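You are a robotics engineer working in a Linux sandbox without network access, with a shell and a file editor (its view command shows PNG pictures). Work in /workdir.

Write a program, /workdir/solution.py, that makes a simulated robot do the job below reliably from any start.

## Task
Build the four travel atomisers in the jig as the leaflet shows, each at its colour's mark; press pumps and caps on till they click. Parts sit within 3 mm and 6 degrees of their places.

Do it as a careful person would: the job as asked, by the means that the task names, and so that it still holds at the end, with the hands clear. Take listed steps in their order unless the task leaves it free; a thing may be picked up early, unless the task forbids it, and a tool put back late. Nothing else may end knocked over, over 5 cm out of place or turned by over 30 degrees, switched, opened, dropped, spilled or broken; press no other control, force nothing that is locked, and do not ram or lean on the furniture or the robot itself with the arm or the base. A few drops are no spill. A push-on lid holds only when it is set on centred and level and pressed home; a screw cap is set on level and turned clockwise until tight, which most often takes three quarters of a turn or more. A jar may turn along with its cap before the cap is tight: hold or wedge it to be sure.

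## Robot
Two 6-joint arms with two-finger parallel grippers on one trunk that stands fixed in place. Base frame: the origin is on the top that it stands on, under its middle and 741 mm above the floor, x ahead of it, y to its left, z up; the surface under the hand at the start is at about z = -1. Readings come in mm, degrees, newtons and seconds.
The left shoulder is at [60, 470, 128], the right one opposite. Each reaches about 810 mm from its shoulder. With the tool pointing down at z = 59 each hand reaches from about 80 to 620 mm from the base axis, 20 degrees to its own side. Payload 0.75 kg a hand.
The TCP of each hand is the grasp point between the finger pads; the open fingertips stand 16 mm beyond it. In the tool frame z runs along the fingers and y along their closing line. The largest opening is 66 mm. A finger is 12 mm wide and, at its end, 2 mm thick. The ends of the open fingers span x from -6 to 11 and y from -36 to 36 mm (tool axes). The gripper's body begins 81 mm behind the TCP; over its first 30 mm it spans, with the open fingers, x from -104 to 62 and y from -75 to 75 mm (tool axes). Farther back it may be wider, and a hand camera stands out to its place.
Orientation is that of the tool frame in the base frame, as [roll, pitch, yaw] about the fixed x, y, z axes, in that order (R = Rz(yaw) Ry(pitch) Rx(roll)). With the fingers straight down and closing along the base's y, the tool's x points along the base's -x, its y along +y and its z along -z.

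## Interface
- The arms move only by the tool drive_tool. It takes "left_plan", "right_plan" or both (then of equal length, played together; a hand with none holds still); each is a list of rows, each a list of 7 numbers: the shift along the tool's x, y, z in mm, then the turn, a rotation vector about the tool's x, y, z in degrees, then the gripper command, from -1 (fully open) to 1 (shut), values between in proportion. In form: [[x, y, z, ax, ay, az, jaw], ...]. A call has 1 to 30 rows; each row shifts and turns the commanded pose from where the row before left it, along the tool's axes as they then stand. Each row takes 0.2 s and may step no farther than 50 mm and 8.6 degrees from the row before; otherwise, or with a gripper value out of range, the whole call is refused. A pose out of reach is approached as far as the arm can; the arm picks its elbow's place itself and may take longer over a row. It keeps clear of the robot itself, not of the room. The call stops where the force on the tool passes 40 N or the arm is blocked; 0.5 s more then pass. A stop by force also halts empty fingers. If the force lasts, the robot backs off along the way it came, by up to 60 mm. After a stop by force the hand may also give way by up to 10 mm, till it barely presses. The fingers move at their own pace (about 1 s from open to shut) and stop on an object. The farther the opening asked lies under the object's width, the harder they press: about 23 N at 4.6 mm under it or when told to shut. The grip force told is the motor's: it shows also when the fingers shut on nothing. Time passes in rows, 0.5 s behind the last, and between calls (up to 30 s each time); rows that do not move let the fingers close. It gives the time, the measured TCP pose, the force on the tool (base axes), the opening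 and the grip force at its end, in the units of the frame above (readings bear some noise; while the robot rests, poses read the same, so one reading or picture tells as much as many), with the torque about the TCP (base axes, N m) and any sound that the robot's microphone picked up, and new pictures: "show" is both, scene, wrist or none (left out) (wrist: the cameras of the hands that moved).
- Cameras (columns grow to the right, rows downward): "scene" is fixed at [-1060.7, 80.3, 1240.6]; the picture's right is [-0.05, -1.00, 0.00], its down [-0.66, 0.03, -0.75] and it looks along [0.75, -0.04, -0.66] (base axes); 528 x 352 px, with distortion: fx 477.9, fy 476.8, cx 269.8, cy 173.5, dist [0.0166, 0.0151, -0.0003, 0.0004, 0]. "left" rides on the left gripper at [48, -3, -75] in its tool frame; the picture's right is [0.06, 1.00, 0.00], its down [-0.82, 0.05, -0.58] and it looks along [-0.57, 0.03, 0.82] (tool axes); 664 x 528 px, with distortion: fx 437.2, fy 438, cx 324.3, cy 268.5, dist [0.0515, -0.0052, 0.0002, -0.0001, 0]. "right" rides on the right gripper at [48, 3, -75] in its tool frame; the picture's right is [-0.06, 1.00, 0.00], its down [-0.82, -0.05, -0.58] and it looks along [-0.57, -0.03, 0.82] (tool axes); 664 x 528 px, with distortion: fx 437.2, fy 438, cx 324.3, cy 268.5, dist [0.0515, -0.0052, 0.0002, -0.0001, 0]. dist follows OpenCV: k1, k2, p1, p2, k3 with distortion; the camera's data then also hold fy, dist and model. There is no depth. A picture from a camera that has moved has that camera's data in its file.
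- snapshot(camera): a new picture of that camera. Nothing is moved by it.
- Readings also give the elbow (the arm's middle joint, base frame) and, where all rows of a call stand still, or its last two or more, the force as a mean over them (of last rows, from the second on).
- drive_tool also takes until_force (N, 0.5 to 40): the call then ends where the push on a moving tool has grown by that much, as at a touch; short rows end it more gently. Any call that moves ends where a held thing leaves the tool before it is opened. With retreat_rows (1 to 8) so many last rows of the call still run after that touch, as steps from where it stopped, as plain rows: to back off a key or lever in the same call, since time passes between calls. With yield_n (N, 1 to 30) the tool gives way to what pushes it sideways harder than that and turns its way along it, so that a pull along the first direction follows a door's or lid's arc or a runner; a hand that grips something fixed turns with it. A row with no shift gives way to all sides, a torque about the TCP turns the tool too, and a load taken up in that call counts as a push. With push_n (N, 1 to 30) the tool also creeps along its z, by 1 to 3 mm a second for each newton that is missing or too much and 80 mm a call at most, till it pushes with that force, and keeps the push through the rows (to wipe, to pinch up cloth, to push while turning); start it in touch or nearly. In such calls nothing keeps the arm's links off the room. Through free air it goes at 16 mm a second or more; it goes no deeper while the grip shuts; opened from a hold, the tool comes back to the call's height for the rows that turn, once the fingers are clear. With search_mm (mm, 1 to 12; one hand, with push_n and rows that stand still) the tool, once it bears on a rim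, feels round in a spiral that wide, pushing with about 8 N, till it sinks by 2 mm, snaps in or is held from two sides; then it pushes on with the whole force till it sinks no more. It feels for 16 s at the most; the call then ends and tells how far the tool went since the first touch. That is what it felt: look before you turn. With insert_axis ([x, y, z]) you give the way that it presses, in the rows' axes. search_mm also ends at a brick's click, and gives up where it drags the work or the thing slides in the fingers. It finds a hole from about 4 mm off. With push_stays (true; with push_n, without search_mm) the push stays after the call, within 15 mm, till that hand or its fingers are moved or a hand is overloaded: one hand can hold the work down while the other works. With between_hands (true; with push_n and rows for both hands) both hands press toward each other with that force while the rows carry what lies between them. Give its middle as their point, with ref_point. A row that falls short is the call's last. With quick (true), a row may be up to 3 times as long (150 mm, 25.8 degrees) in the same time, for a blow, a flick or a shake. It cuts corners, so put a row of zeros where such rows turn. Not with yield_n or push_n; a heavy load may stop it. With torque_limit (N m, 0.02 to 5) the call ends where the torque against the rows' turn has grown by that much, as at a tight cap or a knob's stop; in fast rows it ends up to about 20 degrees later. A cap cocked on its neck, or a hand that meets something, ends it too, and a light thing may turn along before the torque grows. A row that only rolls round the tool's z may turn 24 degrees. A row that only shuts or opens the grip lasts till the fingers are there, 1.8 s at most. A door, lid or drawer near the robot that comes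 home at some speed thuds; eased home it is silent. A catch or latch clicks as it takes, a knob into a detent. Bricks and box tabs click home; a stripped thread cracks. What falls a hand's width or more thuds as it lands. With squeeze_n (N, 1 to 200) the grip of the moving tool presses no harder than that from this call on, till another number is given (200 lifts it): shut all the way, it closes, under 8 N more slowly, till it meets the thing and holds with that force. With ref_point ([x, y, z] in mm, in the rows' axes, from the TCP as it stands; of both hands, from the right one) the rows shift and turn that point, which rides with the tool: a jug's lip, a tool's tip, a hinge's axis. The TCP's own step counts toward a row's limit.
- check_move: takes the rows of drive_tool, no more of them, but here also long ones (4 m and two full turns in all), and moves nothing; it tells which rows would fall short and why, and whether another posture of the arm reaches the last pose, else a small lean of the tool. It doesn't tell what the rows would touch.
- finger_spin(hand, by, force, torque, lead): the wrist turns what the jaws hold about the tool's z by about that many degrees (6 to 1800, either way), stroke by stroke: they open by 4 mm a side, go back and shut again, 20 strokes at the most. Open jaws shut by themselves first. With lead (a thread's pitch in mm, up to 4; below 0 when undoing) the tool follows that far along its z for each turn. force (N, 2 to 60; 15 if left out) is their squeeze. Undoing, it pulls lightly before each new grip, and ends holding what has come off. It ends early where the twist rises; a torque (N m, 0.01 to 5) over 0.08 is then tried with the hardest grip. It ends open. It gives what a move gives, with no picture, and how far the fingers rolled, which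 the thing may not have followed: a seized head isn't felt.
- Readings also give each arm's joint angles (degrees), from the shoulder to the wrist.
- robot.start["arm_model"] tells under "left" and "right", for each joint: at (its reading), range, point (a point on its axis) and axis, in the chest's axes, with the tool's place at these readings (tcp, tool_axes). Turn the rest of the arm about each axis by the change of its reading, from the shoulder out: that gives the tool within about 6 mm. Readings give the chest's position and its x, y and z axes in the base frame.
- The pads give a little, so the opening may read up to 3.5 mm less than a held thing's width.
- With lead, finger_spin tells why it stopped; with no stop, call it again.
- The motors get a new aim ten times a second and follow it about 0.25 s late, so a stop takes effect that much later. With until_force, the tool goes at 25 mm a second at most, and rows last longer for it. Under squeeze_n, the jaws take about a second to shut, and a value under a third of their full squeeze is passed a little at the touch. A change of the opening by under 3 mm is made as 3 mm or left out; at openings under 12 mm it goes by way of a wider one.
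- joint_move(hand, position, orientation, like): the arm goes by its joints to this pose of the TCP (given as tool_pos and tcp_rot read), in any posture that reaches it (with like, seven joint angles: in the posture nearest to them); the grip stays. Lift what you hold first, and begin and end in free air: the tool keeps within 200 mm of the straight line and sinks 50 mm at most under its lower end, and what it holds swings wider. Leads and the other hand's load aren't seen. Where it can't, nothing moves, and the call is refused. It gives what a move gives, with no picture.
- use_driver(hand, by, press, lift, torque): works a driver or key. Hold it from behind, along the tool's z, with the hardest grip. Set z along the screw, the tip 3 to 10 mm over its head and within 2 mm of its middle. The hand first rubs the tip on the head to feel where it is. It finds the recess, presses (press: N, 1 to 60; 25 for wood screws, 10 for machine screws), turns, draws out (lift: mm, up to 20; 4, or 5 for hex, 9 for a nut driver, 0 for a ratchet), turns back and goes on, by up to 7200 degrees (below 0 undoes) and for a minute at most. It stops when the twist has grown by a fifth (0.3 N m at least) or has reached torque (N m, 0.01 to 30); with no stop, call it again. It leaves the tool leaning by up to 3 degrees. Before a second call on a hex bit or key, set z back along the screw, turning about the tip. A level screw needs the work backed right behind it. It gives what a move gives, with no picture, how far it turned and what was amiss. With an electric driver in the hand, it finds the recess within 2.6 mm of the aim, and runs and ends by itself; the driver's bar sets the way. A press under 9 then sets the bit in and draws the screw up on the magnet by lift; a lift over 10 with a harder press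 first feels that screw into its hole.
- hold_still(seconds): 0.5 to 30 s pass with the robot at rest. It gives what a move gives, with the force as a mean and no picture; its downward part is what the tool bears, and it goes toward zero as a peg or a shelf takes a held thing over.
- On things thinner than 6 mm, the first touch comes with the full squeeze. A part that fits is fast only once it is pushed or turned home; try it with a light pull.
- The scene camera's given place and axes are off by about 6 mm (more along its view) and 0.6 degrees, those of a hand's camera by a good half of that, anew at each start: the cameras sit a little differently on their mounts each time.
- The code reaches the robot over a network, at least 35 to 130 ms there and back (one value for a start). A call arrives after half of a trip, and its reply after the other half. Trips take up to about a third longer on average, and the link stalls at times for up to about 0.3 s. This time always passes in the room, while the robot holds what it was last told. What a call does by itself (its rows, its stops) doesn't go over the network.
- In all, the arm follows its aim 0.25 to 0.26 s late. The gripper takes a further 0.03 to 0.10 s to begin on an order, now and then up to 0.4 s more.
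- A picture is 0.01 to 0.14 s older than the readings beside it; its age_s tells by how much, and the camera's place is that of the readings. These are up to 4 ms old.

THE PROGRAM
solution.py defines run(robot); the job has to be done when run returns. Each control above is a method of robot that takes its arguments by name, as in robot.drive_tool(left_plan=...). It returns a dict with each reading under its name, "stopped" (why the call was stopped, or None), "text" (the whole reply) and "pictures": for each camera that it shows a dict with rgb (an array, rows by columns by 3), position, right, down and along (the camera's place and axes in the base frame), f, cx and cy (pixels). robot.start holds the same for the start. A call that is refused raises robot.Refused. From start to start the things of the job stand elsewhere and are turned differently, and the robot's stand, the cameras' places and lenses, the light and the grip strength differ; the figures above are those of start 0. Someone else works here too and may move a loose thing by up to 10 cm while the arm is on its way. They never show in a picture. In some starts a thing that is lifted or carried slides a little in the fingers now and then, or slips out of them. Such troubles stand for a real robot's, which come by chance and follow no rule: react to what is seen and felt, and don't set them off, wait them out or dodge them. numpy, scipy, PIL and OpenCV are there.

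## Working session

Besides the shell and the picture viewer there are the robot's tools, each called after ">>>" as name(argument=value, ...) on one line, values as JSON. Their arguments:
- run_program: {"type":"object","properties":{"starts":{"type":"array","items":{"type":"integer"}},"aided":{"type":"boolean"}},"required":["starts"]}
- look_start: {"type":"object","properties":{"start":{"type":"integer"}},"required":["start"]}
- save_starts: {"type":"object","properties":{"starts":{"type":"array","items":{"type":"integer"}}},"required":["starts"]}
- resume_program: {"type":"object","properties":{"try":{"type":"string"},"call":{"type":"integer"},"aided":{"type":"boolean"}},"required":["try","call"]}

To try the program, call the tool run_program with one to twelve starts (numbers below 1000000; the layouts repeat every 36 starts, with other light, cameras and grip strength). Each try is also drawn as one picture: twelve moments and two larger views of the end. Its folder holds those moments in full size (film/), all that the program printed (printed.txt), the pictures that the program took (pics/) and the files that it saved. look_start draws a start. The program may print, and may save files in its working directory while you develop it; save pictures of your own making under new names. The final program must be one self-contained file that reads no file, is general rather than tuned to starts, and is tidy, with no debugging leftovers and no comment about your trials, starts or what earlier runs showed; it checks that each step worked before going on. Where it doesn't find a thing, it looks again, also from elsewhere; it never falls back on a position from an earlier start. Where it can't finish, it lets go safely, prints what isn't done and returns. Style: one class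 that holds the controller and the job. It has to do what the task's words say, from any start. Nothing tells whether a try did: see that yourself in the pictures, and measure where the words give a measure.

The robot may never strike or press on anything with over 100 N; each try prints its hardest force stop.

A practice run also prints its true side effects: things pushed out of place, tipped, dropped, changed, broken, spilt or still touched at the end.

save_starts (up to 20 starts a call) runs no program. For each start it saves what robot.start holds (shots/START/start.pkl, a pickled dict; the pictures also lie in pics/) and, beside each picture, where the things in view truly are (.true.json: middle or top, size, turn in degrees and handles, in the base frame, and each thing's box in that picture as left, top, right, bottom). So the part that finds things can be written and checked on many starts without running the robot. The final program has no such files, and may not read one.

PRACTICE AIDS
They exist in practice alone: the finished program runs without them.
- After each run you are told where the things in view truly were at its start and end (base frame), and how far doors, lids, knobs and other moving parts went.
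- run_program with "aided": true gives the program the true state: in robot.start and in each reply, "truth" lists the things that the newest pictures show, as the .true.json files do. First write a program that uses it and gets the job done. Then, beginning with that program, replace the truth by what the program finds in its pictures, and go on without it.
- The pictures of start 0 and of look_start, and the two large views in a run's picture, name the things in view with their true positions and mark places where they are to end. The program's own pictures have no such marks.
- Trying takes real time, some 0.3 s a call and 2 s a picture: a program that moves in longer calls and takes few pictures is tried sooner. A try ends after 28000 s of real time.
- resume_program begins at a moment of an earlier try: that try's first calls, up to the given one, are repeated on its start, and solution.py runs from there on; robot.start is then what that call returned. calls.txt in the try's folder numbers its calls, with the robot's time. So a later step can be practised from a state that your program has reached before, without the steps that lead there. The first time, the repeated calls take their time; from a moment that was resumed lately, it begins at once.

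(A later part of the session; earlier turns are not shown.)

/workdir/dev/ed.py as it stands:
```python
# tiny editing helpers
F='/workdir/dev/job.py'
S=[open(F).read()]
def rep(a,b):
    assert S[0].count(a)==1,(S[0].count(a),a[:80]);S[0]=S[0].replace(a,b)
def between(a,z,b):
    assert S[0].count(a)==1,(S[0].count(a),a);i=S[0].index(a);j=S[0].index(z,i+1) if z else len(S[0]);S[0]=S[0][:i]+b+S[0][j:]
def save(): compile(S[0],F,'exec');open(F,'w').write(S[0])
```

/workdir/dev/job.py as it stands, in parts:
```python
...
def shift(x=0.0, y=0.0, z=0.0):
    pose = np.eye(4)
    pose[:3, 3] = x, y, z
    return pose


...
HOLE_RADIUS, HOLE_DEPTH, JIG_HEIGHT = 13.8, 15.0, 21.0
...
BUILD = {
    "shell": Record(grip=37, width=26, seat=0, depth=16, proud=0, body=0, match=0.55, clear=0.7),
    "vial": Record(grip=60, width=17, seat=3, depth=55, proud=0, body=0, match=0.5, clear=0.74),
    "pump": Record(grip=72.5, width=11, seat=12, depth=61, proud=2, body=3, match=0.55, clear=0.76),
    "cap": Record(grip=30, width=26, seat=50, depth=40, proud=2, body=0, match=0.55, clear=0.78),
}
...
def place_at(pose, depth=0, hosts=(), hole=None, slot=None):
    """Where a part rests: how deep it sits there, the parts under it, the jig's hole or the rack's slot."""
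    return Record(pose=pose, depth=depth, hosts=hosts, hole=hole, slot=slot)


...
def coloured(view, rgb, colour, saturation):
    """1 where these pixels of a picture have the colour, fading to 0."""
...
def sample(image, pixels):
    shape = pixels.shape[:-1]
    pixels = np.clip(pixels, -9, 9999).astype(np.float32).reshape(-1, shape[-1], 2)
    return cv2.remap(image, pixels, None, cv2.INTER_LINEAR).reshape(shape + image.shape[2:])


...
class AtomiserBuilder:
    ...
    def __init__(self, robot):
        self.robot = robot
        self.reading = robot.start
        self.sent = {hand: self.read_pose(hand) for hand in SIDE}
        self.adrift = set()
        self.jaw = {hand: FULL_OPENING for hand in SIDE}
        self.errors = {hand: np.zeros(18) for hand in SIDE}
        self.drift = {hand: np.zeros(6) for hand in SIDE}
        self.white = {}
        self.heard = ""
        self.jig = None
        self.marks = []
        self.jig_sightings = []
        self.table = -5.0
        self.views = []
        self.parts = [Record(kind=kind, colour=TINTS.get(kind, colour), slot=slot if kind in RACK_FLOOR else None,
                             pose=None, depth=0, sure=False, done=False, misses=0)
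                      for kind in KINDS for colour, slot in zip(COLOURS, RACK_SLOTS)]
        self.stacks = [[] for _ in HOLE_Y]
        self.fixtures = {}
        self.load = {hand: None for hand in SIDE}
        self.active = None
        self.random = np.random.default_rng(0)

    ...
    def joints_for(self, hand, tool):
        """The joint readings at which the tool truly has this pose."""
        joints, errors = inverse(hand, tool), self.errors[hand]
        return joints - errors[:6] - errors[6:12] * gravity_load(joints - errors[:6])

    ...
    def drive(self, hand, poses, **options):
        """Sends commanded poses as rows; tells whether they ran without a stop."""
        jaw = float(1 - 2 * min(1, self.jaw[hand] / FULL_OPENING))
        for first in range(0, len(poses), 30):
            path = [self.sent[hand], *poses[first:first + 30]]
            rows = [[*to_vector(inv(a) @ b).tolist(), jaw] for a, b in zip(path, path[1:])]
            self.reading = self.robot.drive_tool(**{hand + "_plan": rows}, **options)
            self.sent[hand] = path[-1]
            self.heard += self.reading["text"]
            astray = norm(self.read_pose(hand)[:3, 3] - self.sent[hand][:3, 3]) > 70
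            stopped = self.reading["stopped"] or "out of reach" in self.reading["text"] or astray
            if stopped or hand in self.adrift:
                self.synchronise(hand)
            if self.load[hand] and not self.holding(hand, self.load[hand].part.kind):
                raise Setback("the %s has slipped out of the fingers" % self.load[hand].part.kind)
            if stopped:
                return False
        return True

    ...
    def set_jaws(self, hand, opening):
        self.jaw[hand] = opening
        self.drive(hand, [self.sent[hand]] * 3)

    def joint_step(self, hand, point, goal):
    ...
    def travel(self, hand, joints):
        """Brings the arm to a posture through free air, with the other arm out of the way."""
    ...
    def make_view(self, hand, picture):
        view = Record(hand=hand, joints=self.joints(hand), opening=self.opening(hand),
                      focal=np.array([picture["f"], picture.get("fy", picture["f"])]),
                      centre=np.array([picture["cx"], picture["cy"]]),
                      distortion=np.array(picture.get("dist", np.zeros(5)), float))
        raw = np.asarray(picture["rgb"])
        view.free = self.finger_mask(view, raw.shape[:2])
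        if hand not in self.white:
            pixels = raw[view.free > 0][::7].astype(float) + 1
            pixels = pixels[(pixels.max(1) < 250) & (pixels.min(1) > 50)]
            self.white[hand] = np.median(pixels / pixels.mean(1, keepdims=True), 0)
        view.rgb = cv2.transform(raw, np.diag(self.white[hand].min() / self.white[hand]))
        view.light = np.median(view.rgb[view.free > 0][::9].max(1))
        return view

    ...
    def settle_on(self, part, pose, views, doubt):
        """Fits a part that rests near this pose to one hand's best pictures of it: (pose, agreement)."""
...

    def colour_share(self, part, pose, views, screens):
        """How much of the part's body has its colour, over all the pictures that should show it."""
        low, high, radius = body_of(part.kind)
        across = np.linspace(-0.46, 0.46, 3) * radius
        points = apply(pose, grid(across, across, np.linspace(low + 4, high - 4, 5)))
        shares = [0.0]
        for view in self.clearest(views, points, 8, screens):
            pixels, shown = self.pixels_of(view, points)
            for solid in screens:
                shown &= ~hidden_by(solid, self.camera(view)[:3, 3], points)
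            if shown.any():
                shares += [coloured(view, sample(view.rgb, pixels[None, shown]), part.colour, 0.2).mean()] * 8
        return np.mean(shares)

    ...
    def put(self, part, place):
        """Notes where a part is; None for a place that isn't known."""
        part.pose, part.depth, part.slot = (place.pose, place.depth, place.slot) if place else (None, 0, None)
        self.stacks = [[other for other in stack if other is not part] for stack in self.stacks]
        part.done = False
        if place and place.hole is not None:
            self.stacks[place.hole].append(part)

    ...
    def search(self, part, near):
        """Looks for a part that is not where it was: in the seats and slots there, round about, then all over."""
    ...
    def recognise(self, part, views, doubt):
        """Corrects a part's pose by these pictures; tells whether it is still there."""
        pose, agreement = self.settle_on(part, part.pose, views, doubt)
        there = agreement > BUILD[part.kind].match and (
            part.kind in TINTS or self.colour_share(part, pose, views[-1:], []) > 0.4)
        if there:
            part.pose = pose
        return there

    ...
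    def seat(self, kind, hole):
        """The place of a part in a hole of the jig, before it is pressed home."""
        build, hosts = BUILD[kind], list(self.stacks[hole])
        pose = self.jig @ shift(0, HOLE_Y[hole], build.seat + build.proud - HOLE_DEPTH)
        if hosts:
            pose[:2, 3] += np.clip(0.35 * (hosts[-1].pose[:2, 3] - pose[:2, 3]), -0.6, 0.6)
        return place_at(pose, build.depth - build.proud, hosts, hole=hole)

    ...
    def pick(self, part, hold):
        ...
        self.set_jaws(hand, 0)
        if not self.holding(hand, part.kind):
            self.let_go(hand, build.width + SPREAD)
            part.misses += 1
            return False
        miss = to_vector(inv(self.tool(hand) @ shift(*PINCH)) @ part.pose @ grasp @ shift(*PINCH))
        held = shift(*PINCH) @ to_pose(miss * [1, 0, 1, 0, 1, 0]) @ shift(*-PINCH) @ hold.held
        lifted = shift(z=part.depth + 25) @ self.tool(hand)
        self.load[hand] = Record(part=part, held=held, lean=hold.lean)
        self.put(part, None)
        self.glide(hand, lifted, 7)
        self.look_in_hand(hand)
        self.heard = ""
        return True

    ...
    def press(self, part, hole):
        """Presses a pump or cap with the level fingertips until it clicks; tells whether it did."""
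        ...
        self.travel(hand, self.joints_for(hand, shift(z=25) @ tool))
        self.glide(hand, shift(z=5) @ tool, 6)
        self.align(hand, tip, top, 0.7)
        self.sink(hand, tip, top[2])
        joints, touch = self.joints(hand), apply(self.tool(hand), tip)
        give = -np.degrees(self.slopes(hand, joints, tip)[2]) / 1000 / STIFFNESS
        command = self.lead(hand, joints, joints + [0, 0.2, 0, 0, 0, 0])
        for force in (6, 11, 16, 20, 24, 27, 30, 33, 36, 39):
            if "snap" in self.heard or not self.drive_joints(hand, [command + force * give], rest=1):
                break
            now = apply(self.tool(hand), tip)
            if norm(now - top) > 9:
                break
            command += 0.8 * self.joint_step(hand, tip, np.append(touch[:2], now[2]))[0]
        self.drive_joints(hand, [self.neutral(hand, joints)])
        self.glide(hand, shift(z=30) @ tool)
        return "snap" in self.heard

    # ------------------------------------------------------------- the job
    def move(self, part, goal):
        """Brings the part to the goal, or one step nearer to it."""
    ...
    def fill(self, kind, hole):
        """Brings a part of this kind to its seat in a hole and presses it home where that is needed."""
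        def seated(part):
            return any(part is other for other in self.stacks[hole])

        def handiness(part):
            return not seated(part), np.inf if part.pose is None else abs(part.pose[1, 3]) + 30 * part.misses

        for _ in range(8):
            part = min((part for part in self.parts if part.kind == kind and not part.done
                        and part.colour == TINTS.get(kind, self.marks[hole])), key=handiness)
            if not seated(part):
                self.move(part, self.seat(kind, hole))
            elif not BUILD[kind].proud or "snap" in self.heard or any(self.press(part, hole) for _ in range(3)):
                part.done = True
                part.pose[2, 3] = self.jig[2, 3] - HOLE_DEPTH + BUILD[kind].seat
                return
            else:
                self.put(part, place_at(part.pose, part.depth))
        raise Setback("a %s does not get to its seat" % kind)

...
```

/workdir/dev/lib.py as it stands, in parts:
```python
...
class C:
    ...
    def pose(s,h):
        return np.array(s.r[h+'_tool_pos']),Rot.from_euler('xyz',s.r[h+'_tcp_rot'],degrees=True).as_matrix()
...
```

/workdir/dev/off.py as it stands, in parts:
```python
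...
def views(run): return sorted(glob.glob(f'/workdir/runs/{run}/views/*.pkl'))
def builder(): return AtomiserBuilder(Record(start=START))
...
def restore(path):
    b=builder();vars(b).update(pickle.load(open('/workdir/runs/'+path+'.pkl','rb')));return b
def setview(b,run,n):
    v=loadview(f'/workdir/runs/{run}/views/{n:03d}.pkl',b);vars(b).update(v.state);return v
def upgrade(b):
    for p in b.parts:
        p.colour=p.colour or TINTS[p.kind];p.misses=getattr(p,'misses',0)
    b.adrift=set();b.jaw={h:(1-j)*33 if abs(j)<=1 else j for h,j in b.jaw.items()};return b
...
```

View /tmp/a.png

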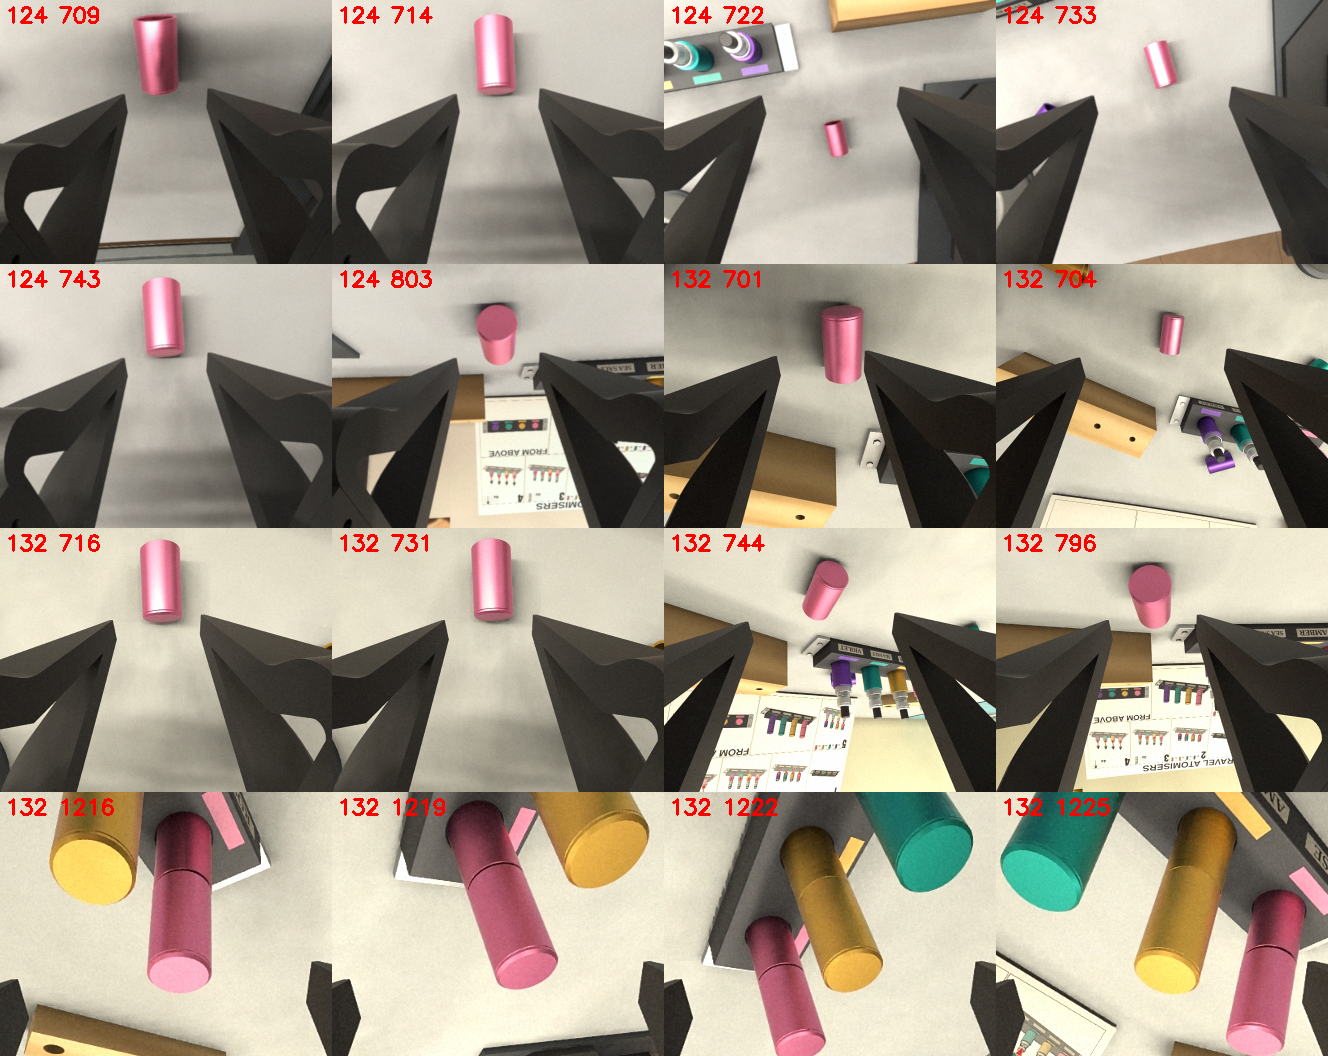

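```bash
cd /workdir; cd dev; python - <<'E'
from off import *
b=builder()
for s,k,y in [(132,716,100),(124,743,100),(124,714,100)]:
    im=cv2.imread(f'../runs/040_start{s}/pics/{k}_right.png')[...,::-1].copy();c=json.load(open(f'../runs/040_start{s}/pics/{k}_right.json'));b.white={}
    v=b.make_view('right',dict(c,rgb=im));row=v.rgb[y:y+1,280:372:4]
    print(s,k,v.light,coloured(v,row,'pink',.2)[0].round(1));print(row[0,8:16].tolist())
ims=[]
for s,k in [(132,'849_left'),(132,'869_left'),(132,'872_left'),(132,'1200_right'),(124,'1232_right'),(124,'1251_right'),(124,'1254_right'),(124,'1261_right')]:
    im=cv2.imread(f'../runs/040_start{s}/pics/{k}.png');im=cv2.resize(im,(332,264),interpolation=cv2.INTER_AREA) if k[:3] in('872','126') else im[0:264,150:482].copy();cv2.putText(im,f'{s} {k}',(5,22),0,.7,(0,0,255),2);ims.append(im)
cv2.imwrite('/tmp/a.png',np.vstack([np.hstack(ims[i:i+4]) for i in(0,4)]))
E
grep -B7 -m1 'PRESS cap' ../runs/031_start26/log.txt | cut -c1-130; grep -m1 'shell True.*T\[' <(tac ../runs/031_start26/log.txt) | cut -c1-130
```

```text
132 716 194.0 [ 0.  1.  1.  1.  1.  0.  0.  0.  0.  0.  0.  0.  1.  1.  1.  1.  1.  1.  1.  1.  1.  0.  0.]
[[222, 212, 244], [223, 212, 243], [223, 192, 232], [223, 174, 216], [223, 144, 186], [212, 114, 155], [198, 107, 148], [192, 105, 144]]
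124 743 179.0 [ 0.   0.   1.   1.   1.   1.   1.   0.   0.   0.   0.   0.   0.   1.   1.   1.   1.   1.   1.   1.   1.   0.6  0. ]
[[233, 223, 250], [232, 227, 254], [233, 228, 254], [231, 216, 245], [230, 196, 229], [231, 164, 201], [229, 132, 172], [216, 118, 155]]
124 714 183.0 [ 0.   0.   1.   1.   1.   1.   0.4  0.   0.   0.   0.   0.   0.   1.   1.   1.   1.   1.   1.   1.   1.   0.2  0. ]
[[233, 229, 255], [233, 236, 255], [233, 232, 253], [232, 221, 253], [233, 199, 234], [232, 159, 198], [233, 141, 179], [221, 122, 160]]
696/908   see v126 pink cap True 0.88 [ 0.2  0.9 -0.7] [293.1  72.4  72.7]/0 T[293, 72, 74]/0
702/913      align n1 0.7 sink n2 -0.3 
703/914      tip [ 0.7  0.5 -1.6] z [-0.4  0.5] F [ 3. -5. 13.] T[293, 72, 74]/0
704/915      tip [ 0.3  0.8 -1.9] z [-0.4  0.6] F [-1.  1. 12.] T[292, 73, 74]/0
705/915   !! ['heard: snap']
705/916      tip [-0.   0.8 -3.2] z [-0.6  0.6] F [ 2. -4. 20.] T[292, 72, 73]/0
706/917      tip [ 0.2  0.8 -2.9] z [-0.5  0.6] F [ 2. -4. -0.] T[292, 72, 73]/0
707/918   PRESS cap left True 15.4 [60 21 76  0 81  0] T[293, 72, 73]/0
275/392   see v61 pink shell True 0.91 [ 0.2  0.2 -0. ] [293.   71.7  27.9]/0 T[292, 72, 30]/0
```

View /tmp/a.png

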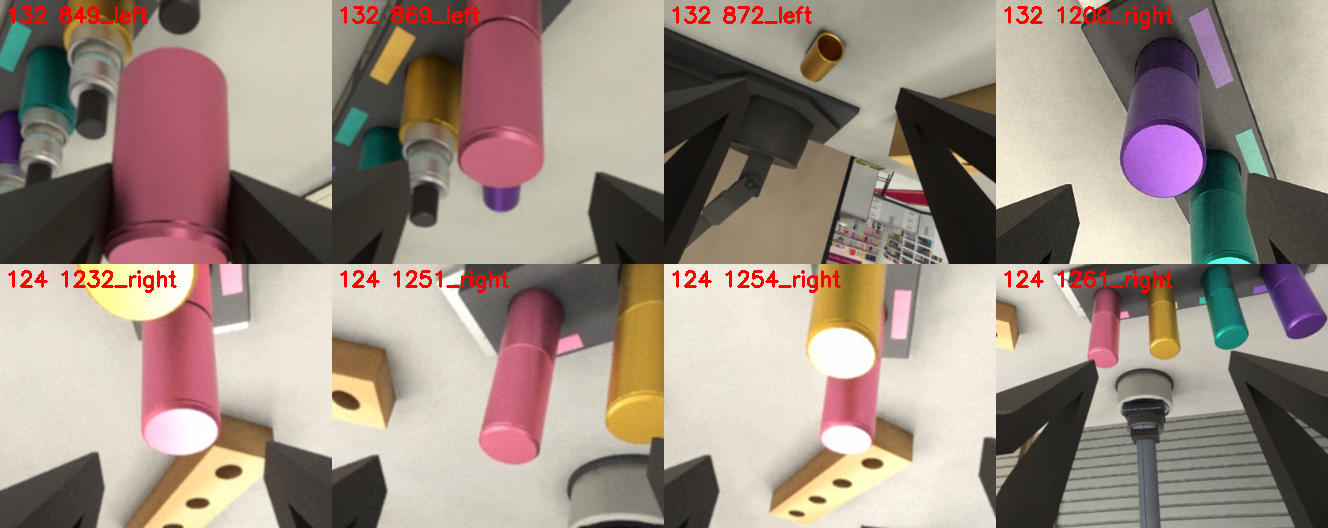

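```bash
cd /workdir/dev; python - <<'E'
from ed import *
rep('''        self.heard = ""
        self.jig = None
''','''        self.jig = None
''')
rep('''pose=None, depth=0, sure=False, done=False, misses=0)''','''pose=None, depth=0, sure=False, clicked=False, done=False, misses=0)''')
rep('''        self.active = None
        self.random''','''        self.handled = None
        self.active = None
        self.random''')
rep('''            self.heard += self.reading["text"]
''','''            if self.handled and "snap" in self.reading["text"]:
                self.handled.clicked = True
''')
rep('''        self.load[hand] = Record(part=part, held=held, lean=hold.lean)
''','''        self.load[hand], self.handled = Record(part=part, held=held, lean=hold.lean), part
''')
rep('''        self.heard = ""
        return True
''','''        part.clicked = False
        return True
''')
rep('''        self.jaw[hand] = opening
        self.travel(hand, self.joints_for(hand, shift(z=25) @ tool))
''','''        self.jaw[hand], self.handled = opening, part
        self.travel(hand, self.joints_for(hand, shift(z=25) @ tool))
''')
rep('''            if "snap" in self.heard or not self.drive_joints''','''            if part.clicked or not self.drive_joints''')
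rep('''        return "snap" in self.heard
''','''        return part.clicked
''')
rep('''                self.move(part, self.seat(kind, hole))
            elif not BUILD[kind].proud or "snap" in self.heard or any(self.press(part, hole) for _ in range(3)):
                part.done = True
                part.pose[2, 3] = self.jig[2, 3] - HOLE_DEPTH + BUILD[kind].seat
                return
            else:
                self.put(part, place_at(part.pose, part.depth))
''','''                self.move(part, self.seat(kind, hole))
            if seated(part):
                if not BUILD[kind].proud or part.clicked or any(self.press(part, hole) for _ in range(3)):
                    part.done = True
                    part.pose[2, 3] = self.jig[2, 3] - HOLE_DEPTH + BUILD[kind].seat
                    return
                self.put(part, place_at(part.pose, part.depth))
''')
rep('''        view.rgb = cv2.transform(raw, np.diag(self.white[hand].min() / self.white[hand]))
''','''        gains = self.white[hand].min() / self.white[hand]
        view.rgb, view.ceiling = cv2.transform(raw, np.diag(gains)), 248 * gains
''')
rep('''    def colour_share(self, part, pose, views, screens):
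        """How much of the part's body has its colour, over all the pictures that should show it."""
''','''    def colour_share(self, part, pose, views, screens, or_glare=False):
        """How much of the part's body has its colour, over all the pictures that should show it."""
''')
rep('''                shares += [coloured(view, sample(view.rgb, pixels[None, shown]), part.colour, 0.2).mean()] * 8
''','''                rgb = sample(view.rgb, pixels[None, shown])
                glare = or_glare and (rgb > view.ceiling).any(-1)
                shares += [np.maximum(coloured(view, rgb, part.colour, 0.2), glare).mean()] * 8
''')
rep('''self.colour_share(part, pose, views[-1:], []) > 0.4)''','''self.colour_share(part, pose, views[-1:], [], or_glare=True) > 0.4)''')
save()
E
grep -n heard job.py; awk 'length>120' job.py
cat > t38.py <<'E'
# is a cap ever 'recognised' on a stack that has none?
from off import *
import re
out=[]
for r in [f.split('/')[-2] for f in sorted(glob.glob('/workdir/runs/03[017]_*/ready.pkl'))][int(sys.argv[1])::2]:
    b=upgrade(restore(r+'/ready'))
    for l in open(f'/workdir/runs/{r}/log.txt'):
        m=re.search(r'see v(\d+) +pump True',l)
        if not m: continue
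        v=setview(b,r,int(m[1]));upgrade(b)
        if v.tag!='place': continue
        v.ceiling=248*b.white[v.hand].min()/b.white[v.hand]
        for h,st in enumerate(b.stacks):
            if len(st)==3:
                p=[p for p in b.parts if p.kind=='cap' and p.colour==b.marks[h]][0];old=p.pose;p.pose=b.seat('cap',h).pose
                out.append((b.settle_on(p,p.pose,[v],3)[1],bool(b.recognise(p,[v],3))));p.pose=old
o=np.array(out);print(len(o),np.percentile(o[:,0],[50,95,100]),o[:,1].sum())
E
(python t38.py 0 & python t38.py 1; wait)
```

```text
173 [ 0.27  0.39  0.54] 0.0
182 [ 0.29  0.44  0.61] 0.0
```

```bash
cd /workdir; cp dev/job.py solution.py; cp dev/job.py dev/job_041.py
```

```text
(no output)
```

>>> run_program(starts=[124,132,136,137,138,139,140,141,142,143,144,145])

```text
start 124: the program ran to its end; ended at 1427 s after 1098 calls; force stops 0; side effects: none; picture: runs/041_start124/film.png
truly, at the start (base frame, mm): pink shell middle [98.0, 6.0, 25.0], turned 48.0 degrees; glass vial middle [246.0, 281.0, 36.0], turned -119.0 degrees; gold shell middle [394.0, 343.0, 25.0], turned -21.0 degrees; glass vial middle [224.0, 239.0, 36.0], turned -119.0 degrees; teal shell middle [157.0, 385.0, 25.0], turned -62.0 degrees; glass vial middle [201.0, 197.0, 36.0], turned -119.0 degrees; purple shell middle [268.0, -106.0, 25.0], turned 6.0 degrees; glass vial middle [178.0, 155.0, 36.0], turned -119.0 degrees; spray pump middle [266.0, -265.0, 41.0], turned -87.0 degrees; pink cap middle [151.0, -304.0, 9.0], turned 132.0 degrees; spray pump middle [268.0, -313.0, 41.0], turned -87.0 degrees; gold cap middle [296.0, -501.0, 9.0], turned 127.0 degrees; spray pump middle [270.0, -360.0, 41.0], turned -87.0 degrees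; teal cap middle [104.0, 67.0, 9.0], turned -22.0 degrees; spray pump middle [273.0, -408.0, 41.0], turned -87.0 degrees; purple cap middle [65.0, -93.0, 9.0], turned -107.0 degrees
truly, at the end (base frame, mm): pink shell middle [203.0, 14.0, 31.0], turned -5.0 degrees; gold shell middle [209.0, -40.0, 31.0], turned -75.0 degrees; teal shell middle [215.0, -94.0, 31.0], turned 56.0 degrees; purple shell middle [221.0, -147.0, 31.0], turned 21.0 degrees; glass vial middle [221.0, -148.0, 40.0], turned -135.0 degrees; pink cap middle [203.0, 14.0, 74.0], turned 149.0 degrees; gold cap middle [209.0, -40.0, 74.0], turned 137.0 degrees; teal cap middle [215.0, -94.0, 74.0], turned 81.0 degrees; spray pump middle [221.0, -148.0, 53.0], turned -39.0 degrees; pump holder middle [269.0, -336.0, 26.0], turned -87.0 degrees; vial holder middle [212.0, 220.0, 10.0], turned -118.0 degrees
Atomiser pink: built
Atomiser gold: built
Atomiser teal: built
Atomiser purple: built

start 132: the program ran to its end; ended at 1622 s after 1189 calls; force stops 0; side effects: none; picture: runs/041_start132/film.png
truly, at the start (base frame, mm): pink shell middle [373.0, 67.0, 21.0], turned -94.0 degrees; glass vial middle [407.0, 323.0, 32.0], turned -58.0 degrees; gold shell middle [328.0, -103.0, 21.0], turned 82.0 degrees; glass vial middle [432.0, 282.0, 32.0], turned -58.0 degrees; teal shell middle [102.0, 232.0, 21.0], turned -29.0 degrees; glass vial middle [457.0, 241.0, 32.0], turned -58.0 degrees; purple shell middle [308.0, 322.0, 21.0], turned 26.0 degrees; glass vial middle [482.0, 200.0, 32.0], turned -58.0 degrees; spray pump middle [278.0, -178.0, 37.0], turned -106.0 degrees; pink cap middle [135.0, -94.0, 5.0], turned -94.0 degrees; spray pump middle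 [265.0, -224.0, 37.0], turned -106.0 degrees; gold cap middle [97.0, -280.0, 5.0], turned 23.0 degrees; spray pump middle [252.0, -271.0, 37.0], turned -106.0 degrees; teal cap middle [165.0, 49.0, 5.0], turned 93.0 degrees; spray pump middle [239.0, -317.0, 37.0], turned -106.0 degrees; purple cap middle [339.0, -22.0, 5.0], turned 65.0 degrees
truly, at the end (base frame, mm): pink shell middle [271.0, 89.0, 27.0], turned -102.0 degrees; gold shell middle [268.0, 35.0, 27.0], turned 97.0 degrees; teal shell middle [265.0, -19.0, 27.0], turned -129.0 degrees; purple shell middle [261.0, -73.0, 27.0], turned -14.0 degrees; glass vial middle [261.0, -73.0, 36.0], turned -96.0 degrees; pink cap middle [271.0, 89.0, 70.0], turned -76.0 degrees; gold cap middle [268.0, 35.0, 70.0], turned 154.0 degrees; teal cap middle [265.0, -19.0, 70.0], turned -107.0 degrees; spray pump middle [261.0, -73.0, 49.0], turned -82.0 degrees; purple cap middle [261.0, -73.0, 70.0], turned 156.0 degrees; pump holder middle [258.0, -248.0, 22.0], turned -106.0 degrees; vial holder middle [442.0, 263.0, 6.0], turned -58.0 degrees
Setback: the shell has slipped out of the fingers
Atomiser pink: built
Atomiser gold: built
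Atomiser teal: built
Atomiser purple: built

start 136: the program ran to its end; ended at 1508 s after 1145 calls; force stops 0; side effects: none; picture: runs/041_start136/film.png
truly, at the start (base frame, mm): pink shell middle [254.0, 509.0, 24.0], turned -56.0 degrees; gold shell middle [338.0, 340.0, 24.0], turned 85.0 degrees; glass vial middle [234.0, 341.0, 35.0], turned -95.0 degrees; teal shell middle [344.0, 172.0, 24.0], turned -26.0 degrees; glass vial middle [230.0, 293.0, 35.0], turned -95.0 degrees; purple shell middle [93.0, 124.0, 24.0], turned 127.0 degrees; glass vial middle [226.0, 245.0, 35.0], turned -95.0 degrees; spray pump middle [343.0, -57.0, 40.0], turned -93.0 degrees; pink cap middle [174.0, -171.0, 8.0], turned 15.0 degrees; spray pump middle [340.0, -105.0, 40.0], turned -93.0 degrees; gold cap middle [378.0, -311.0, 8.0], turned 19.0 degrees; spray pump middle [337.0, -153.0, 40.0], turned -93.0 degrees; teal cap middle [129.0, 47.0, 8.0], turned -121.0 degrees; spray pump middle [334.0, -201.0, 40.0], turned -93.0 degrees; purple cap middle [410.0, -396.0, 8.0], turned -47.0 degrees; pump holder middle [338.0, -129.0, 25.0], turned -93.0 degrees
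truly, at the end (base frame, mm): pink shell middle [241.0, 109.0, 30.0], turned -143.0 degrees; gold shell middle [244.0, 55.0, 30.0], turned 43.0 degrees; teal shell middle [248.0, 0.0, 30.0], turned -49.0 degrees; purple shell middle [251.0, -53.0, 30.0], turned 143.0 degrees; glass vial middle [251.0, -53.0, 39.0], turned -110.0 degrees; pink cap middle [241.0, 109.0, 73.0], turned -76.0 degrees; gold cap middle [244.0, 55.0, 73.0], turned 10.0 degrees; teal cap middle [248.0, 0.0, 73.0], turned -135.0 degrees; spray pump middle [251.0, -53.0, 52.0], turned -82.0 degrees; purple cap middle [251.0, -53.0, 73.0], turned 99.0 degrees; vial holder middle [231.0, 318.0, 9.0], turned -95.0 degrees
Atomiser pink: built
Atomiser gold: built
Atomiser teal: built
Atomiser purple: built

start 137: the program ran to its end; ended at 1280 s after 972 calls; force stops 0; side effects: none; picture: runs/041_start137/film.png
truly, at the start (base frame, mm): pink shell middle [220.0, -8.0, 20.0], turned 164.0 degrees; glass vial middle [360.0, 343.0, 31.0], turned -79.0 degrees; gold shell middle [192.0, -85.0, 20.0], turned -30.0 degrees; glass vial middle [369.0, 296.0, 31.0], turned -79.0 degrees; teal shell middle [113.0, 54.0, 20.0], turned 121.0 degrees; glass vial middle [379.0, 248.0, 31.0], turned -79.0 degrees; purple shell middle [425.0, -5.0, 20.0], turned -123.0 degrees; glass vial middle [388.0, 201.0, 31.0], turned -79.0 degrees; spray pump middle [428.0, -162.0, 36.0], turned -83.0 degrees; pink cap middle [400.0, 111.0, 4.0], turned 34.0 degrees; spray pump middle [434.0, -210.0, 36.0], turned -83.0 degrees; gold cap middle [255.0, -354.0, 4.0], turned -77.0 degrees; spray pump middle [439.0, -258.0, 36.0], turned -83.0 degrees; teal cap middle [357.0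, -147.0, 4.0], turned 75.0 degrees; purple cap middle [290.0, -232.0, 4.0], turned -150.0 degrees; vial holder middle [374.0, 272.0, 5.0], turned -79.0 degrees
truly, at the end (base frame, mm): pink shell middle [269.0, 117.0, 26.0], turned 177.0 degrees; gold shell middle [273.0, 63.0, 26.0], turned -16.0 degrees; teal shell middle [277.0, 9.0, 26.0], turned 159.0 degrees; purple shell middle [281.0, -45.0, 26.0], turned -116.0 degrees; pink cap middle [269.0, 117.0, 69.0], turned -119.0 degrees; gold cap middle [273.0, 63.0, 69.0], turned -25.0 degrees; teal cap middle [277.0, 9.0, 69.0], turned 46.0 degrees; purple cap middle [281.0, -45.0, 69.0], turned 82.0 degrees; vial holder middle [372.0, 273.0, 5.0], turned -79.0 degrees; pump holder middle [434.0, -235.0, 21.0], turned -83.0 degrees
Atomiser pink: built
Atomiser gold: built
Atomiser teal: built
Atomiser purple: built

start 138: the program ran to its end; ended at 1389 s after 1057 calls; force stops 0; side effects: none; picture: runs/041_start138/film.png
truly, at the start (base frame, mm): pink shell middle [356.0, 450.0, 26.0], turned -7.0 degrees; glass vial middle [425.0, 338.0, 37.0], turned -97.0 degrees; gold shell middle [45.0, 277.0, 26.0], turned -2.0 degrees; glass vial middle [419.0, 290.0, 37.0], turned -97.0 degrees; teal shell middle [232.0, 307.0, 26.0], turned -90.0 degrees; glass vial middle [413.0, 242.0, 37.0], turned -97.0 degrees; purple shell middle [256.0, 361.0, 26.0], turned -124.0 degrees; glass vial middle [407.0, 195.0, 37.0], turned -97.0 degrees; spray pump middle [301.0, -109.0, 42.0], turned -106.0 degrees; pink cap middle [147.0, -295.0, 10.0], turned -166.0 degrees; spray pump middle [288.0, -156.0, 42.0], turned -106.0 degrees; gold cap middle [353.0, -291.0, 10.0],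 turned 112.0 degrees; spray pump middle [275.0, -202.0, 42.0], turned -106.0 degrees; teal cap middle [118.0, -135.0, 10.0], turned 55.0 degrees; spray pump middle [262.0, -248.0, 42.0], turned -106.0 degrees; purple cap middle [365.0, -183.0, 10.0], turned -21.0 degrees
truly, at the end (base frame, mm): teal cap middle [257.0, -14.0, 75.0], turned 161.0 degrees; purple cap middle [251.0, -68.0, 75.0], turned -47.0 degrees; vial holder middle [415.0, 266.0, 11.0], turned -97.0 degrees; pump holder middle [281.0, -179.0, 27.0], turned -106.0 degrees
Atomiser pink: built
Atomiser gold: built
Atomiser teal: built
Atomiser purple: built

start 139: the program ran to its end; ended at 1397 s after 1088 calls; force stops 0; side effects: none; picture: runs/041_start139/film.png
truly, at the start (base frame, mm): pink shell middle [261.0, 401.0, 25.0], turned 20.0 degrees; glass vial middle [362.0, 261.0, 36.0], turned -83.0 degrees; gold shell middle [469.0, -73.0, 25.0], turned -26.0 degrees; glass vial middle [367.0, 213.0, 36.0], turned -83.0 degrees; teal shell middle [287.0, 280.0, 25.0], turned 34.0 degrees; glass vial middle [373.0, 166.0, 36.0], turned -83.0 degrees; purple shell middle [353.0, 46.0, 25.0], turned -82.0 degrees; glass vial middle [379.0, 118.0, 36.0], turned -83.0 degrees; spray pump middle [420.0, -205.0, 41.0], turned -118.0 degrees; pink cap middle [389.0, -35.0, 9.0], turned 106.0 degrees; spray pump middle [398.0, -248.0, 41.0], turned -118.0 degrees; gold cap middle [248.0, -210.0, 9.0], turned -162.0 degrees; spray pump middle [376.0, -290.0, 41.0], turned -118.0 degrees; teal cap middle [200.0, 29.0, 9.0], turned 162.0 degrees; spray pump middle [353.0, -333.0, 41.0], turned -118.0 degrees; purple cap middle [185.0, -309.0, 9.0], turned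 152.0 degrees
truly, at the end (base frame, mm): pink shell middle [298.0, 103.0, 31.0], turned -15.0 degrees; gold shell middle [294.0, 49.0, 31.0], turned -8.0 degrees; teal shell middle [291.0, -5.0, 31.0], turned 9.0 degrees; purple shell middle [287.0, -59.0, 31.0], turned -89.0 degrees; glass vial middle [287.0, -59.0, 40.0], turned -87.0 degrees; pink cap middle [298.0, 103.0, 74.0], turned -46.0 degrees; gold cap middle [294.0, 49.0, 74.0], turned -20.0 degrees; teal cap middle [291.0, -5.0, 74.0], turned 163.0 degrees; spray pump middle [287.0, -59.0, 53.0], turned -82.0 degrees; purple cap middle [287.0, -59.0, 74.0], turned 14.0 degrees; pump holder middle [386.0, -270.0, 26.0], turned -118.0 degrees; vial holder middle [370.0, 190.0, 10.0], turned -83.0 degrees
Atomiser pink: built
Atomiser gold: built
Atomiser teal: built
Atomiser purple: built

start 140: the program ran to its end; ended at 1361 s after 1057 calls; force stops 0; side effects: none; picture: runs/041_start140/film.png
truly, at the start (base frame, mm): pink shell middle [339.0, 12.0, 28.0], turned -132.0 degrees; glass vial middle [378.0, 286.0, 39.0], turned -89.0 degrees; gold shell middle [211.0, 219.0, 28.0], turned -151.0 degrees; glass vial middle [378.0, 238.0, 39.0], turned -89.0 degrees; teal shell middle [135.0, 351.0, 28.0], turned 176.0 degrees; glass vial middle [379.0, 190.0, 39.0], turned -89.0 degrees; purple shell middle [116.0, 265.0, 28.0], turned 78.0 degrees; glass vial middle [379.0, 142.0, 39.0], turned -89.0 degrees; spray pump middle [329.0, -208.0, 44.0], turned -82.0 degrees; spray pump middle [336.0, -256.0, 44.0], turned -82.0 degrees; gold cap middle [213.0, -278.0, 12.0], turned -83.0 degrees; spray pump middle [342.0, -303.0, 44.0], turned -82.0 degrees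; teal cap middle [354.0, -51.0, 12.0], turned 159.0 degrees; spray pump middle [349.0, -351.0, 44.0], turned -82.0 degrees; purple cap middle [471.0, -374.0, 12.0], turned -135.0 degrees; pump holder middle [339.0, -280.0, 29.0], turned -82.0 degrees
truly, at the end (base frame, mm): pink shell middle [287.0, 44.0, 34.0], turned -94.0 degrees; gold shell middle [292.0, -10.0, 34.0], turned -129.0 degrees; teal shell middle [297.0, -64.0, 34.0], turned -47.0 degrees; glass vial middle [298.0, -64.0, 43.0], turned -131.0 degrees; purple shell middle [303.0, -118.0, 34.0], turned -149.0 degrees; glass vial middle [302.0, -118.0, 43.0], turned -81.0 degrees; pink cap middle [287.0, 44.0, 78.0], turned -10.0 degrees; gold cap middle [292.0, -10.0, 78.0], turned 106.0 degrees; spray pump middle [298.0, -64.0, 57.0], turned -55.0 degrees; teal cap middle [297.0, -64.0, 78.0], turned 97.0 degrees; spray pump middle [302.0, -118.0, 57.0], turned -49.0 degrees; purple cap middle [303.0, -118.0, 78.0], turned 101.0 degrees; pump holder middle [339.0, -280.0, 29.0], turned -82.0 degrees; vial holder middle [377.0, 215.0, 13.0], turned -90.0 degrees
Atomiser pink: built
Atomiser gold: built
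Atomiser teal: built
Atomiser purple: built

start 141: the program ran to its end; ended at 1332 s after 1035 calls; force stops 0; side effects: none; picture: runs/041_start141/film.png
truly, at the start (base frame, mm): pink shell middle [204.0, 5.0, 26.0], turned 166.0 degrees; glass vial middle [269.0, 270.0, 37.0], turned -72.0 degrees; gold shell middle [331.0, 43.0, 26.0], turned -125.0 degrees; glass vial middle [284.0, 225.0, 37.0], turned -72.0 degrees; teal shell middle [100.0, 349.0, 26.0], turned 26.0 degrees; glass vial middle [299.0, 179.0, 37.0], turned -72.0 degrees; purple shell middle [78.0, 57.0, 26.0], turned -23.0 degrees; glass vial middle [314.0, 134.0, 37.0], turned -72.0 degrees; spray pump middle [239.0, -233.0, 42.0], turned -65.0 degrees; pink cap middle [169.0, -320.0, 10.0], turned 83.0 degrees; spray pump middle [260.0, -276.0, 42.0], turned -65.0 degrees; gold cap middle [116.0, -74.0, 10.0], turned -147.0 degrees; spray pump middle [280.0, -320.0, 42.0], turned -65.0 degrees; teal cap middle [515.0, -327.0, 10.0], turned -105.0 degrees; spray pump middle [300.0, -363.0, 42.0], turned -65.0 degrees; purple cap middle [336.0, -147.0, 10.0], turned -25.0 degrees
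truly, at the end (base frame, mm): pink shell middle [239.0, 59.0, 32.0], turned 112.0 degrees; gold shell middle [246.0, 5.0, 32.0], turned -94.0 degrees; teal shell middle [252.0, -49.0, 32.0], turned -122.0 degrees; glass vial middle [252.0, -48.0, 41.0], turned -92.0 degrees; purple shell middle [260.0, -102.0, 32.0], turned -4.0 degrees; glass vial middle [260.0, -103.0, 41.0], turned -90.0 degrees; pink cap middle [239.0, 59.0, 75.0], turned 11.0 degrees; gold cap middle [246.0, 5.0, 75.0], turned -127.0 degrees; spray pump middle [252.0, -48.0, 54.0], turned -33.0 degrees; teal cap middle [252.0, -49.0, 75.0], turned 17.0 degrees; spray pump middle [260.0, -103.0, 54.0], turned -27.0 degrees; purple cap middle [260.0, -102.0, 75.0], turned -104.0 degrees; pump holder middle [270.0, -298.0, 27.0], turned -65.0 degrees; vial holder middle [290.0, 204.0, 11.0], turned -72.0 degrees
Atomiser pink: built
Atomiser gold: built
Atomiser teal: built
Atomiser purple: built

start 142: the program ran to its end; ended at 1421 s after 1133 calls; force stops 0; side effects: none; picture: runs/041_start142/film.png
truly, at the start (base frame, mm): pink shell middle [360.0, 81.0, 26.0], turned 32.0 degrees; glass vial middle [294.0, 343.0, 37.0], turned -73.0 degrees; gold shell middle [378.0, -11.0, 26.0], turned 3.0 degrees; glass vial middle [308.0, 297.0, 37.0], turned -73.0 degrees; teal shell middle [223.0, 171.0, 26.0], turned -174.0 degrees; glass vial middle [322.0, 251.0, 37.0], turned -73.0 degrees; purple shell middle [152.0, 366.0, 26.0], turned -102.0 degrees; glass vial middle [336.0, 205.0, 37.0], turned -73.0 degrees; spray pump middle [333.0, -252.0, 42.0], turned -77.0 degrees; pink cap middle [199.0, 11.0, 10.0], turned -168.0 degrees; spray pump middle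 [343.0, -299.0, 42.0], turned -77.0 degrees; gold cap middle [506.0, -224.0, 10.0], turned 86.0 degrees; spray pump middle [354.0, -346.0, 42.0], turned -77.0 degrees; teal cap middle [198.0, -226.0, 10.0], turned -19.0 degrees; spray pump middle [364.0, -393.0, 42.0], turned -77.0 degrees; purple cap middle [409.0, -130.0, 10.0], turned 1.0 degrees
truly, at the end (base frame, mm): pink shell middle [267.0, 48.0, 32.0], turned 19.0 degrees; gold shell middle [277.0, -6.0, 32.0], turned -8.0 degrees; glass vial middle [277.0, -5.0, 41.0], turned -101.0 degrees; teal shell middle [286.0, -58.0, 32.0], turned -175.0 degrees; glass vial middle [287.0, -58.0, 41.0], turned -100.0 degrees; purple shell middle [296.0, -112.0, 32.0], turned 99.0 degrees; glass vial middle [296.0, -112.0, 41.0], turned -83.0 degrees; pink cap middle [267.0, 48.0, 75.0], turned -109.0 degrees; spray pump middle [277.0, -5.0, 54.0], turned -45.0 degrees; gold cap middle [277.0, -6.0, 75.0], turned 144.0 degrees; spray pump middle [287.0, -58.0, 54.0], turned -41.0 degrees; teal cap middle [286.0, -58.0, 75.0], turned 96.0 degrees; spray pump middle [296.0, -112.0, 54.0], turned -38.0 degrees; purple cap middle [296.0, -112.0, 75.0], turned 70.0 degrees; pump holder middle [348.0, -322.0, 27.0], turned -77.0 degrees; vial holder middle [314.0, 273.0, 11.0], turned -74.0 degrees
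Atomiser pink: built
Atomiser gold: built
Atomiser teal: built
Atomiser purple: built

start 143: the program ran to its end; ended at 1364 s after 1044 calls; force stops 0; side effects: none; picture: runs/041_start143/film.png
truly, at the start (base frame, mm): pink shell middle [262.0, -4.0, 28.0], turned 71.0 degrees; glass vial middle [230.0, 262.0, 39.0], turned -57.0 degrees; glass vial middle [256.0, 222.0, 39.0], turned -57.0 degrees; teal shell middle [109.0, 261.0, 28.0], turned 149.0 degrees; glass vial middle [283.0, 182.0, 39.0], turned -57.0 degrees; purple shell middle [96.0, 336.0, 28.0], turned 155.0 degrees; glass vial middle [309.0, 142.0, 39.0], turned -57.0 degrees; spray pump middle [340.0, -257.0, 44.0], turned -121.0 degrees; pink cap middle [314.0, -177.0, 12.0], turned 11.0 degrees; spray pump middle [315.0, -298.0, 44.0], turned -121.0 degrees; gold cap middle [325.0, -479.0, 12.0], turned -177.0 degrees; spray pump middle [290.0, -339.0, 44.0], turned -121.0 degrees; teal cap middle [123.0, -292.0, 12.0], turned -107.0 degrees; spray pump middle [265.0, -380.0, 44.0], turned -121.0 degrees; purple cap middle [341.0, -67.0, 12.0], turned -110.0 degrees; vial holder middle [269.0, 202.0, 13.0], turned -57.0 degrees
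truly, at the end (base frame, mm): pink shell middle [190.0, 46.0, 34.0], turned 67.0 degrees; glass vial middle [190.0, 46.0, 43.0], turned -77.0 degrees; gold shell middle [193.0, -8.0, 34.0], turned 68.0 degrees; glass vial middle [193.0, -8.0, 43.0], turned -78.0 degrees; teal shell middle [194.0, -62.0, 34.0], turned 150.0 degrees; glass vial middle [194.0, -62.0, 43.0], turned -79.0 degrees; purple shell middle [196.0, -116.0, 34.0], turned 19.0 degrees; glass vial middle [197.0, -116.0, 43.0], turned -77.0 degrees; spray pump middle [190.0, 46.0, 56.0], turned -83.0 degrees; pink cap middle [190.0, 46.0, 77.0], turned 114.0 degrees; spray pump middle [193.0, -8.0, 56.0], turned -75.0 degrees; gold cap middle [193.0, -8.0, 77.0], turned 167.0 degrees; spray pump middle [194.0, -62.0, 56.0], turned -75.0 degrees; teal cap middle [194.0, -62.0, 77.0], turned 135.0 degrees; spray pump middle [197.0, -116.0, 56.0], turned -80.0 degrees; purple cap middle [196.0, -116.0, 77.0], turned 131.0 degrees
Atomiser pink: built
Atomiser gold: built
Atomiser teal: built
Atomiser purple: built

start 144: the program ran to its end; ended at 1513 s after 1122 calls; force stops 0; side effects: none; picture: runs/041_start144/film.png
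truly, at the start (base frame, mm): pink shell middle [370.0, 182.0, 28.0], turned -75.0 degrees; glass vial middle [373.0, 422.0, 39.0], turned -97.0 degrees; gold shell middle [274.0, 24.0, 28.0], turned 26.0 degrees; glass vial middle [367.0, 374.0, 39.0], turned -97.0 degrees; teal shell middle [31.0, 163.0, 28.0], turned -152.0 degrees; glass vial middle [361.0, 326.0, 39.0], turned -97.0 degrees; purple shell middle [122.0, 101.0, 28.0], turned -63.0 degrees; glass vial middle [356.0, 279.0, 39.0], turned -97.0 degrees; spray pump middle [199.0, -144.0, 44.0], turned -59.0 degrees; pink cap middle [66.0, -256.0, 12.0], turned -15.0 degrees; spray pump middle [224.0, -186.0, 44.0], turned -59.0 degrees; gold cap middle [422.0, -279.0, 12.0], turned -151.0 degrees; spray pump middle [248.0, -227.0, 44.0], turned -59.0 degrees; teal cap middle [343.0, 24.0, 12.0], turned -49.0 degrees; spray pump middle [273.0, -268.0, 44.0], turned -59.0 degrees; purple cap middle [311.0, 86.0, 12.0], turned -4.0 degrees
truly, at the end (base frame, mm): pink shell middle [241.0, 150.0, 34.0], turned -92.0 degrees; gold shell middle [238.0, 96.0, 34.0], turned -30.0 degrees; teal shell middle [235.0, 42.0, 34.0], turned -108.0 degrees; purple shell middle [233.0, -11.0, 34.0], turned -74.0 degrees; pink cap middle [241.0, 150.0, 77.0], turned -47.0 degrees; gold cap middle [238.0, 96.0, 77.0], turned 166.0 degrees; teal cap middle [235.0, 42.0, 77.0], turned -85.0 degrees; purple cap middle [233.0, -11.0, 77.0], turned -88.0 degrees; vial holder middle [364.0, 351.0, 13.0], turned -97.0 degrees; pump holder middle [236.0, -206.0, 29.0], turned -59.0 degrees
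Atomiser pink: built
Atomiser gold: built
Atomiser teal: built
Atomiser purple: built

start 145: the program ran to its end; ended at 1392 s after 1048 calls; force stops 0; side effects: none; picture: runs/041_start145/film.png
truly, at the start (base frame, mm): pink shell middle [148.0, 370.0, 25.0], turned 151.0 degrees; glass vial middle [313.0, 274.0, 36.0], turned -82.0 degrees; gold shell middle [446.0, -130.0, 25.0], turned 146.0 degrees; glass vial middle [320.0, 227.0, 36.0], turned -82.0 degrees; teal shell middle [442.0, 144.0, 25.0], turned 67.0 degrees; glass vial middle [327.0, 179.0, 36.0], turned -82.0 degrees; purple shell middle [118.0, -2.0, 25.0], turned 96.0 degrees; glass vial middle [334.0, 132.0, 36.0], turned -82.0 degrees; spray pump middle [358.0, -234.0, 41.0], turned -89.0 degrees; pink cap middle [476.0, -266.0, 9.0], turned -129.0 degrees; spray pump middle [358.0, -282.0, 41.0], turned -89.0 degrees; gold cap middle [366.0, -490.0, 9.0], turned -49.0 degrees; spray pump middle [359.0, -330.0, 41.0], turned -89.0 degrees; teal cap middle [277.0, -328.0, 9.0], turned -72.0 degrees; spray pump middle [359.0, -378.0, 41.0], turned -89.0 degrees; vial holder middle [324.0, 203.0, 10.0], turned -82.0 degrees
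truly, at the end (base frame, mm): pink shell middle [287.0, 31.0, 31.0], turned 17.0 degrees; glass vial middle [288.0, 31.0, 40.0], turned -104.0 degrees; gold shell middle [294.0, -23.0, 31.0], turned -178.0 degrees; glass vial middle [294.0, -23.0, 40.0], turned -103.0 degrees; teal shell middle [301.0, -77.0, 31.0], turned 42.0 degrees; glass vial middle [301.0, -77.0, 40.0], turned -101.0 degrees; purple shell middle [307.0, -130.0, 31.0], turned 16.0 degrees; glass vial middle [307.0, -131.0, 40.0], turned 167.0 degrees; spray pump middle [288.0, 31.0, 53.0], turned -61.0 degrees; pink cap middle [287.0, 31.0, 74.0], turned 114.0 degrees; spray pump middle [294.0, -23.0, 53.0], turned -60.0 degrees; gold cap middle [294.0, -23.0, 74.0], turned 89.0 degrees; spray pump middle [301.0, -77.0, 53.0], turned -60.0 degrees; teal cap middle [301.0, -77.0, 74.0], turned 97.0 degrees; spray pump middle [307.0, -131.0, 53.0], turned -53.0 degrees; purple cap middle [307.0, -130.0, 74.0], turned 90.0 degrees
Atomiser pink: built
Atomiser gold: built
Atomiser teal: built
Atomiser purple: built
```

```bash
cd /workdir; cmp solution.py dev/job_041.py && echo same; python - <<'E'
import glob,cv2,numpy as np,os
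ims=[]
def pics(s): return sorted(glob.glob(f'runs/041_start{s}/pics/*.png'),key=lambda f:int(os.path.basename(f).split('_')[0]))
for s in (140,138,124):
  for k in (-7,-5,-3,-1):
    im=cv2.imread(pics(s)[k])[0:220,180:470].copy();cv2.putText(im,str(s),(5,22),0,.7,(0,0,255),2);ims.append(im)
cv2.imwrite('/tmp/a.png',np.vstack([np.hstack(ims[i:i+4]) for i in(0,4,8)]))
E
```

```text
same
```

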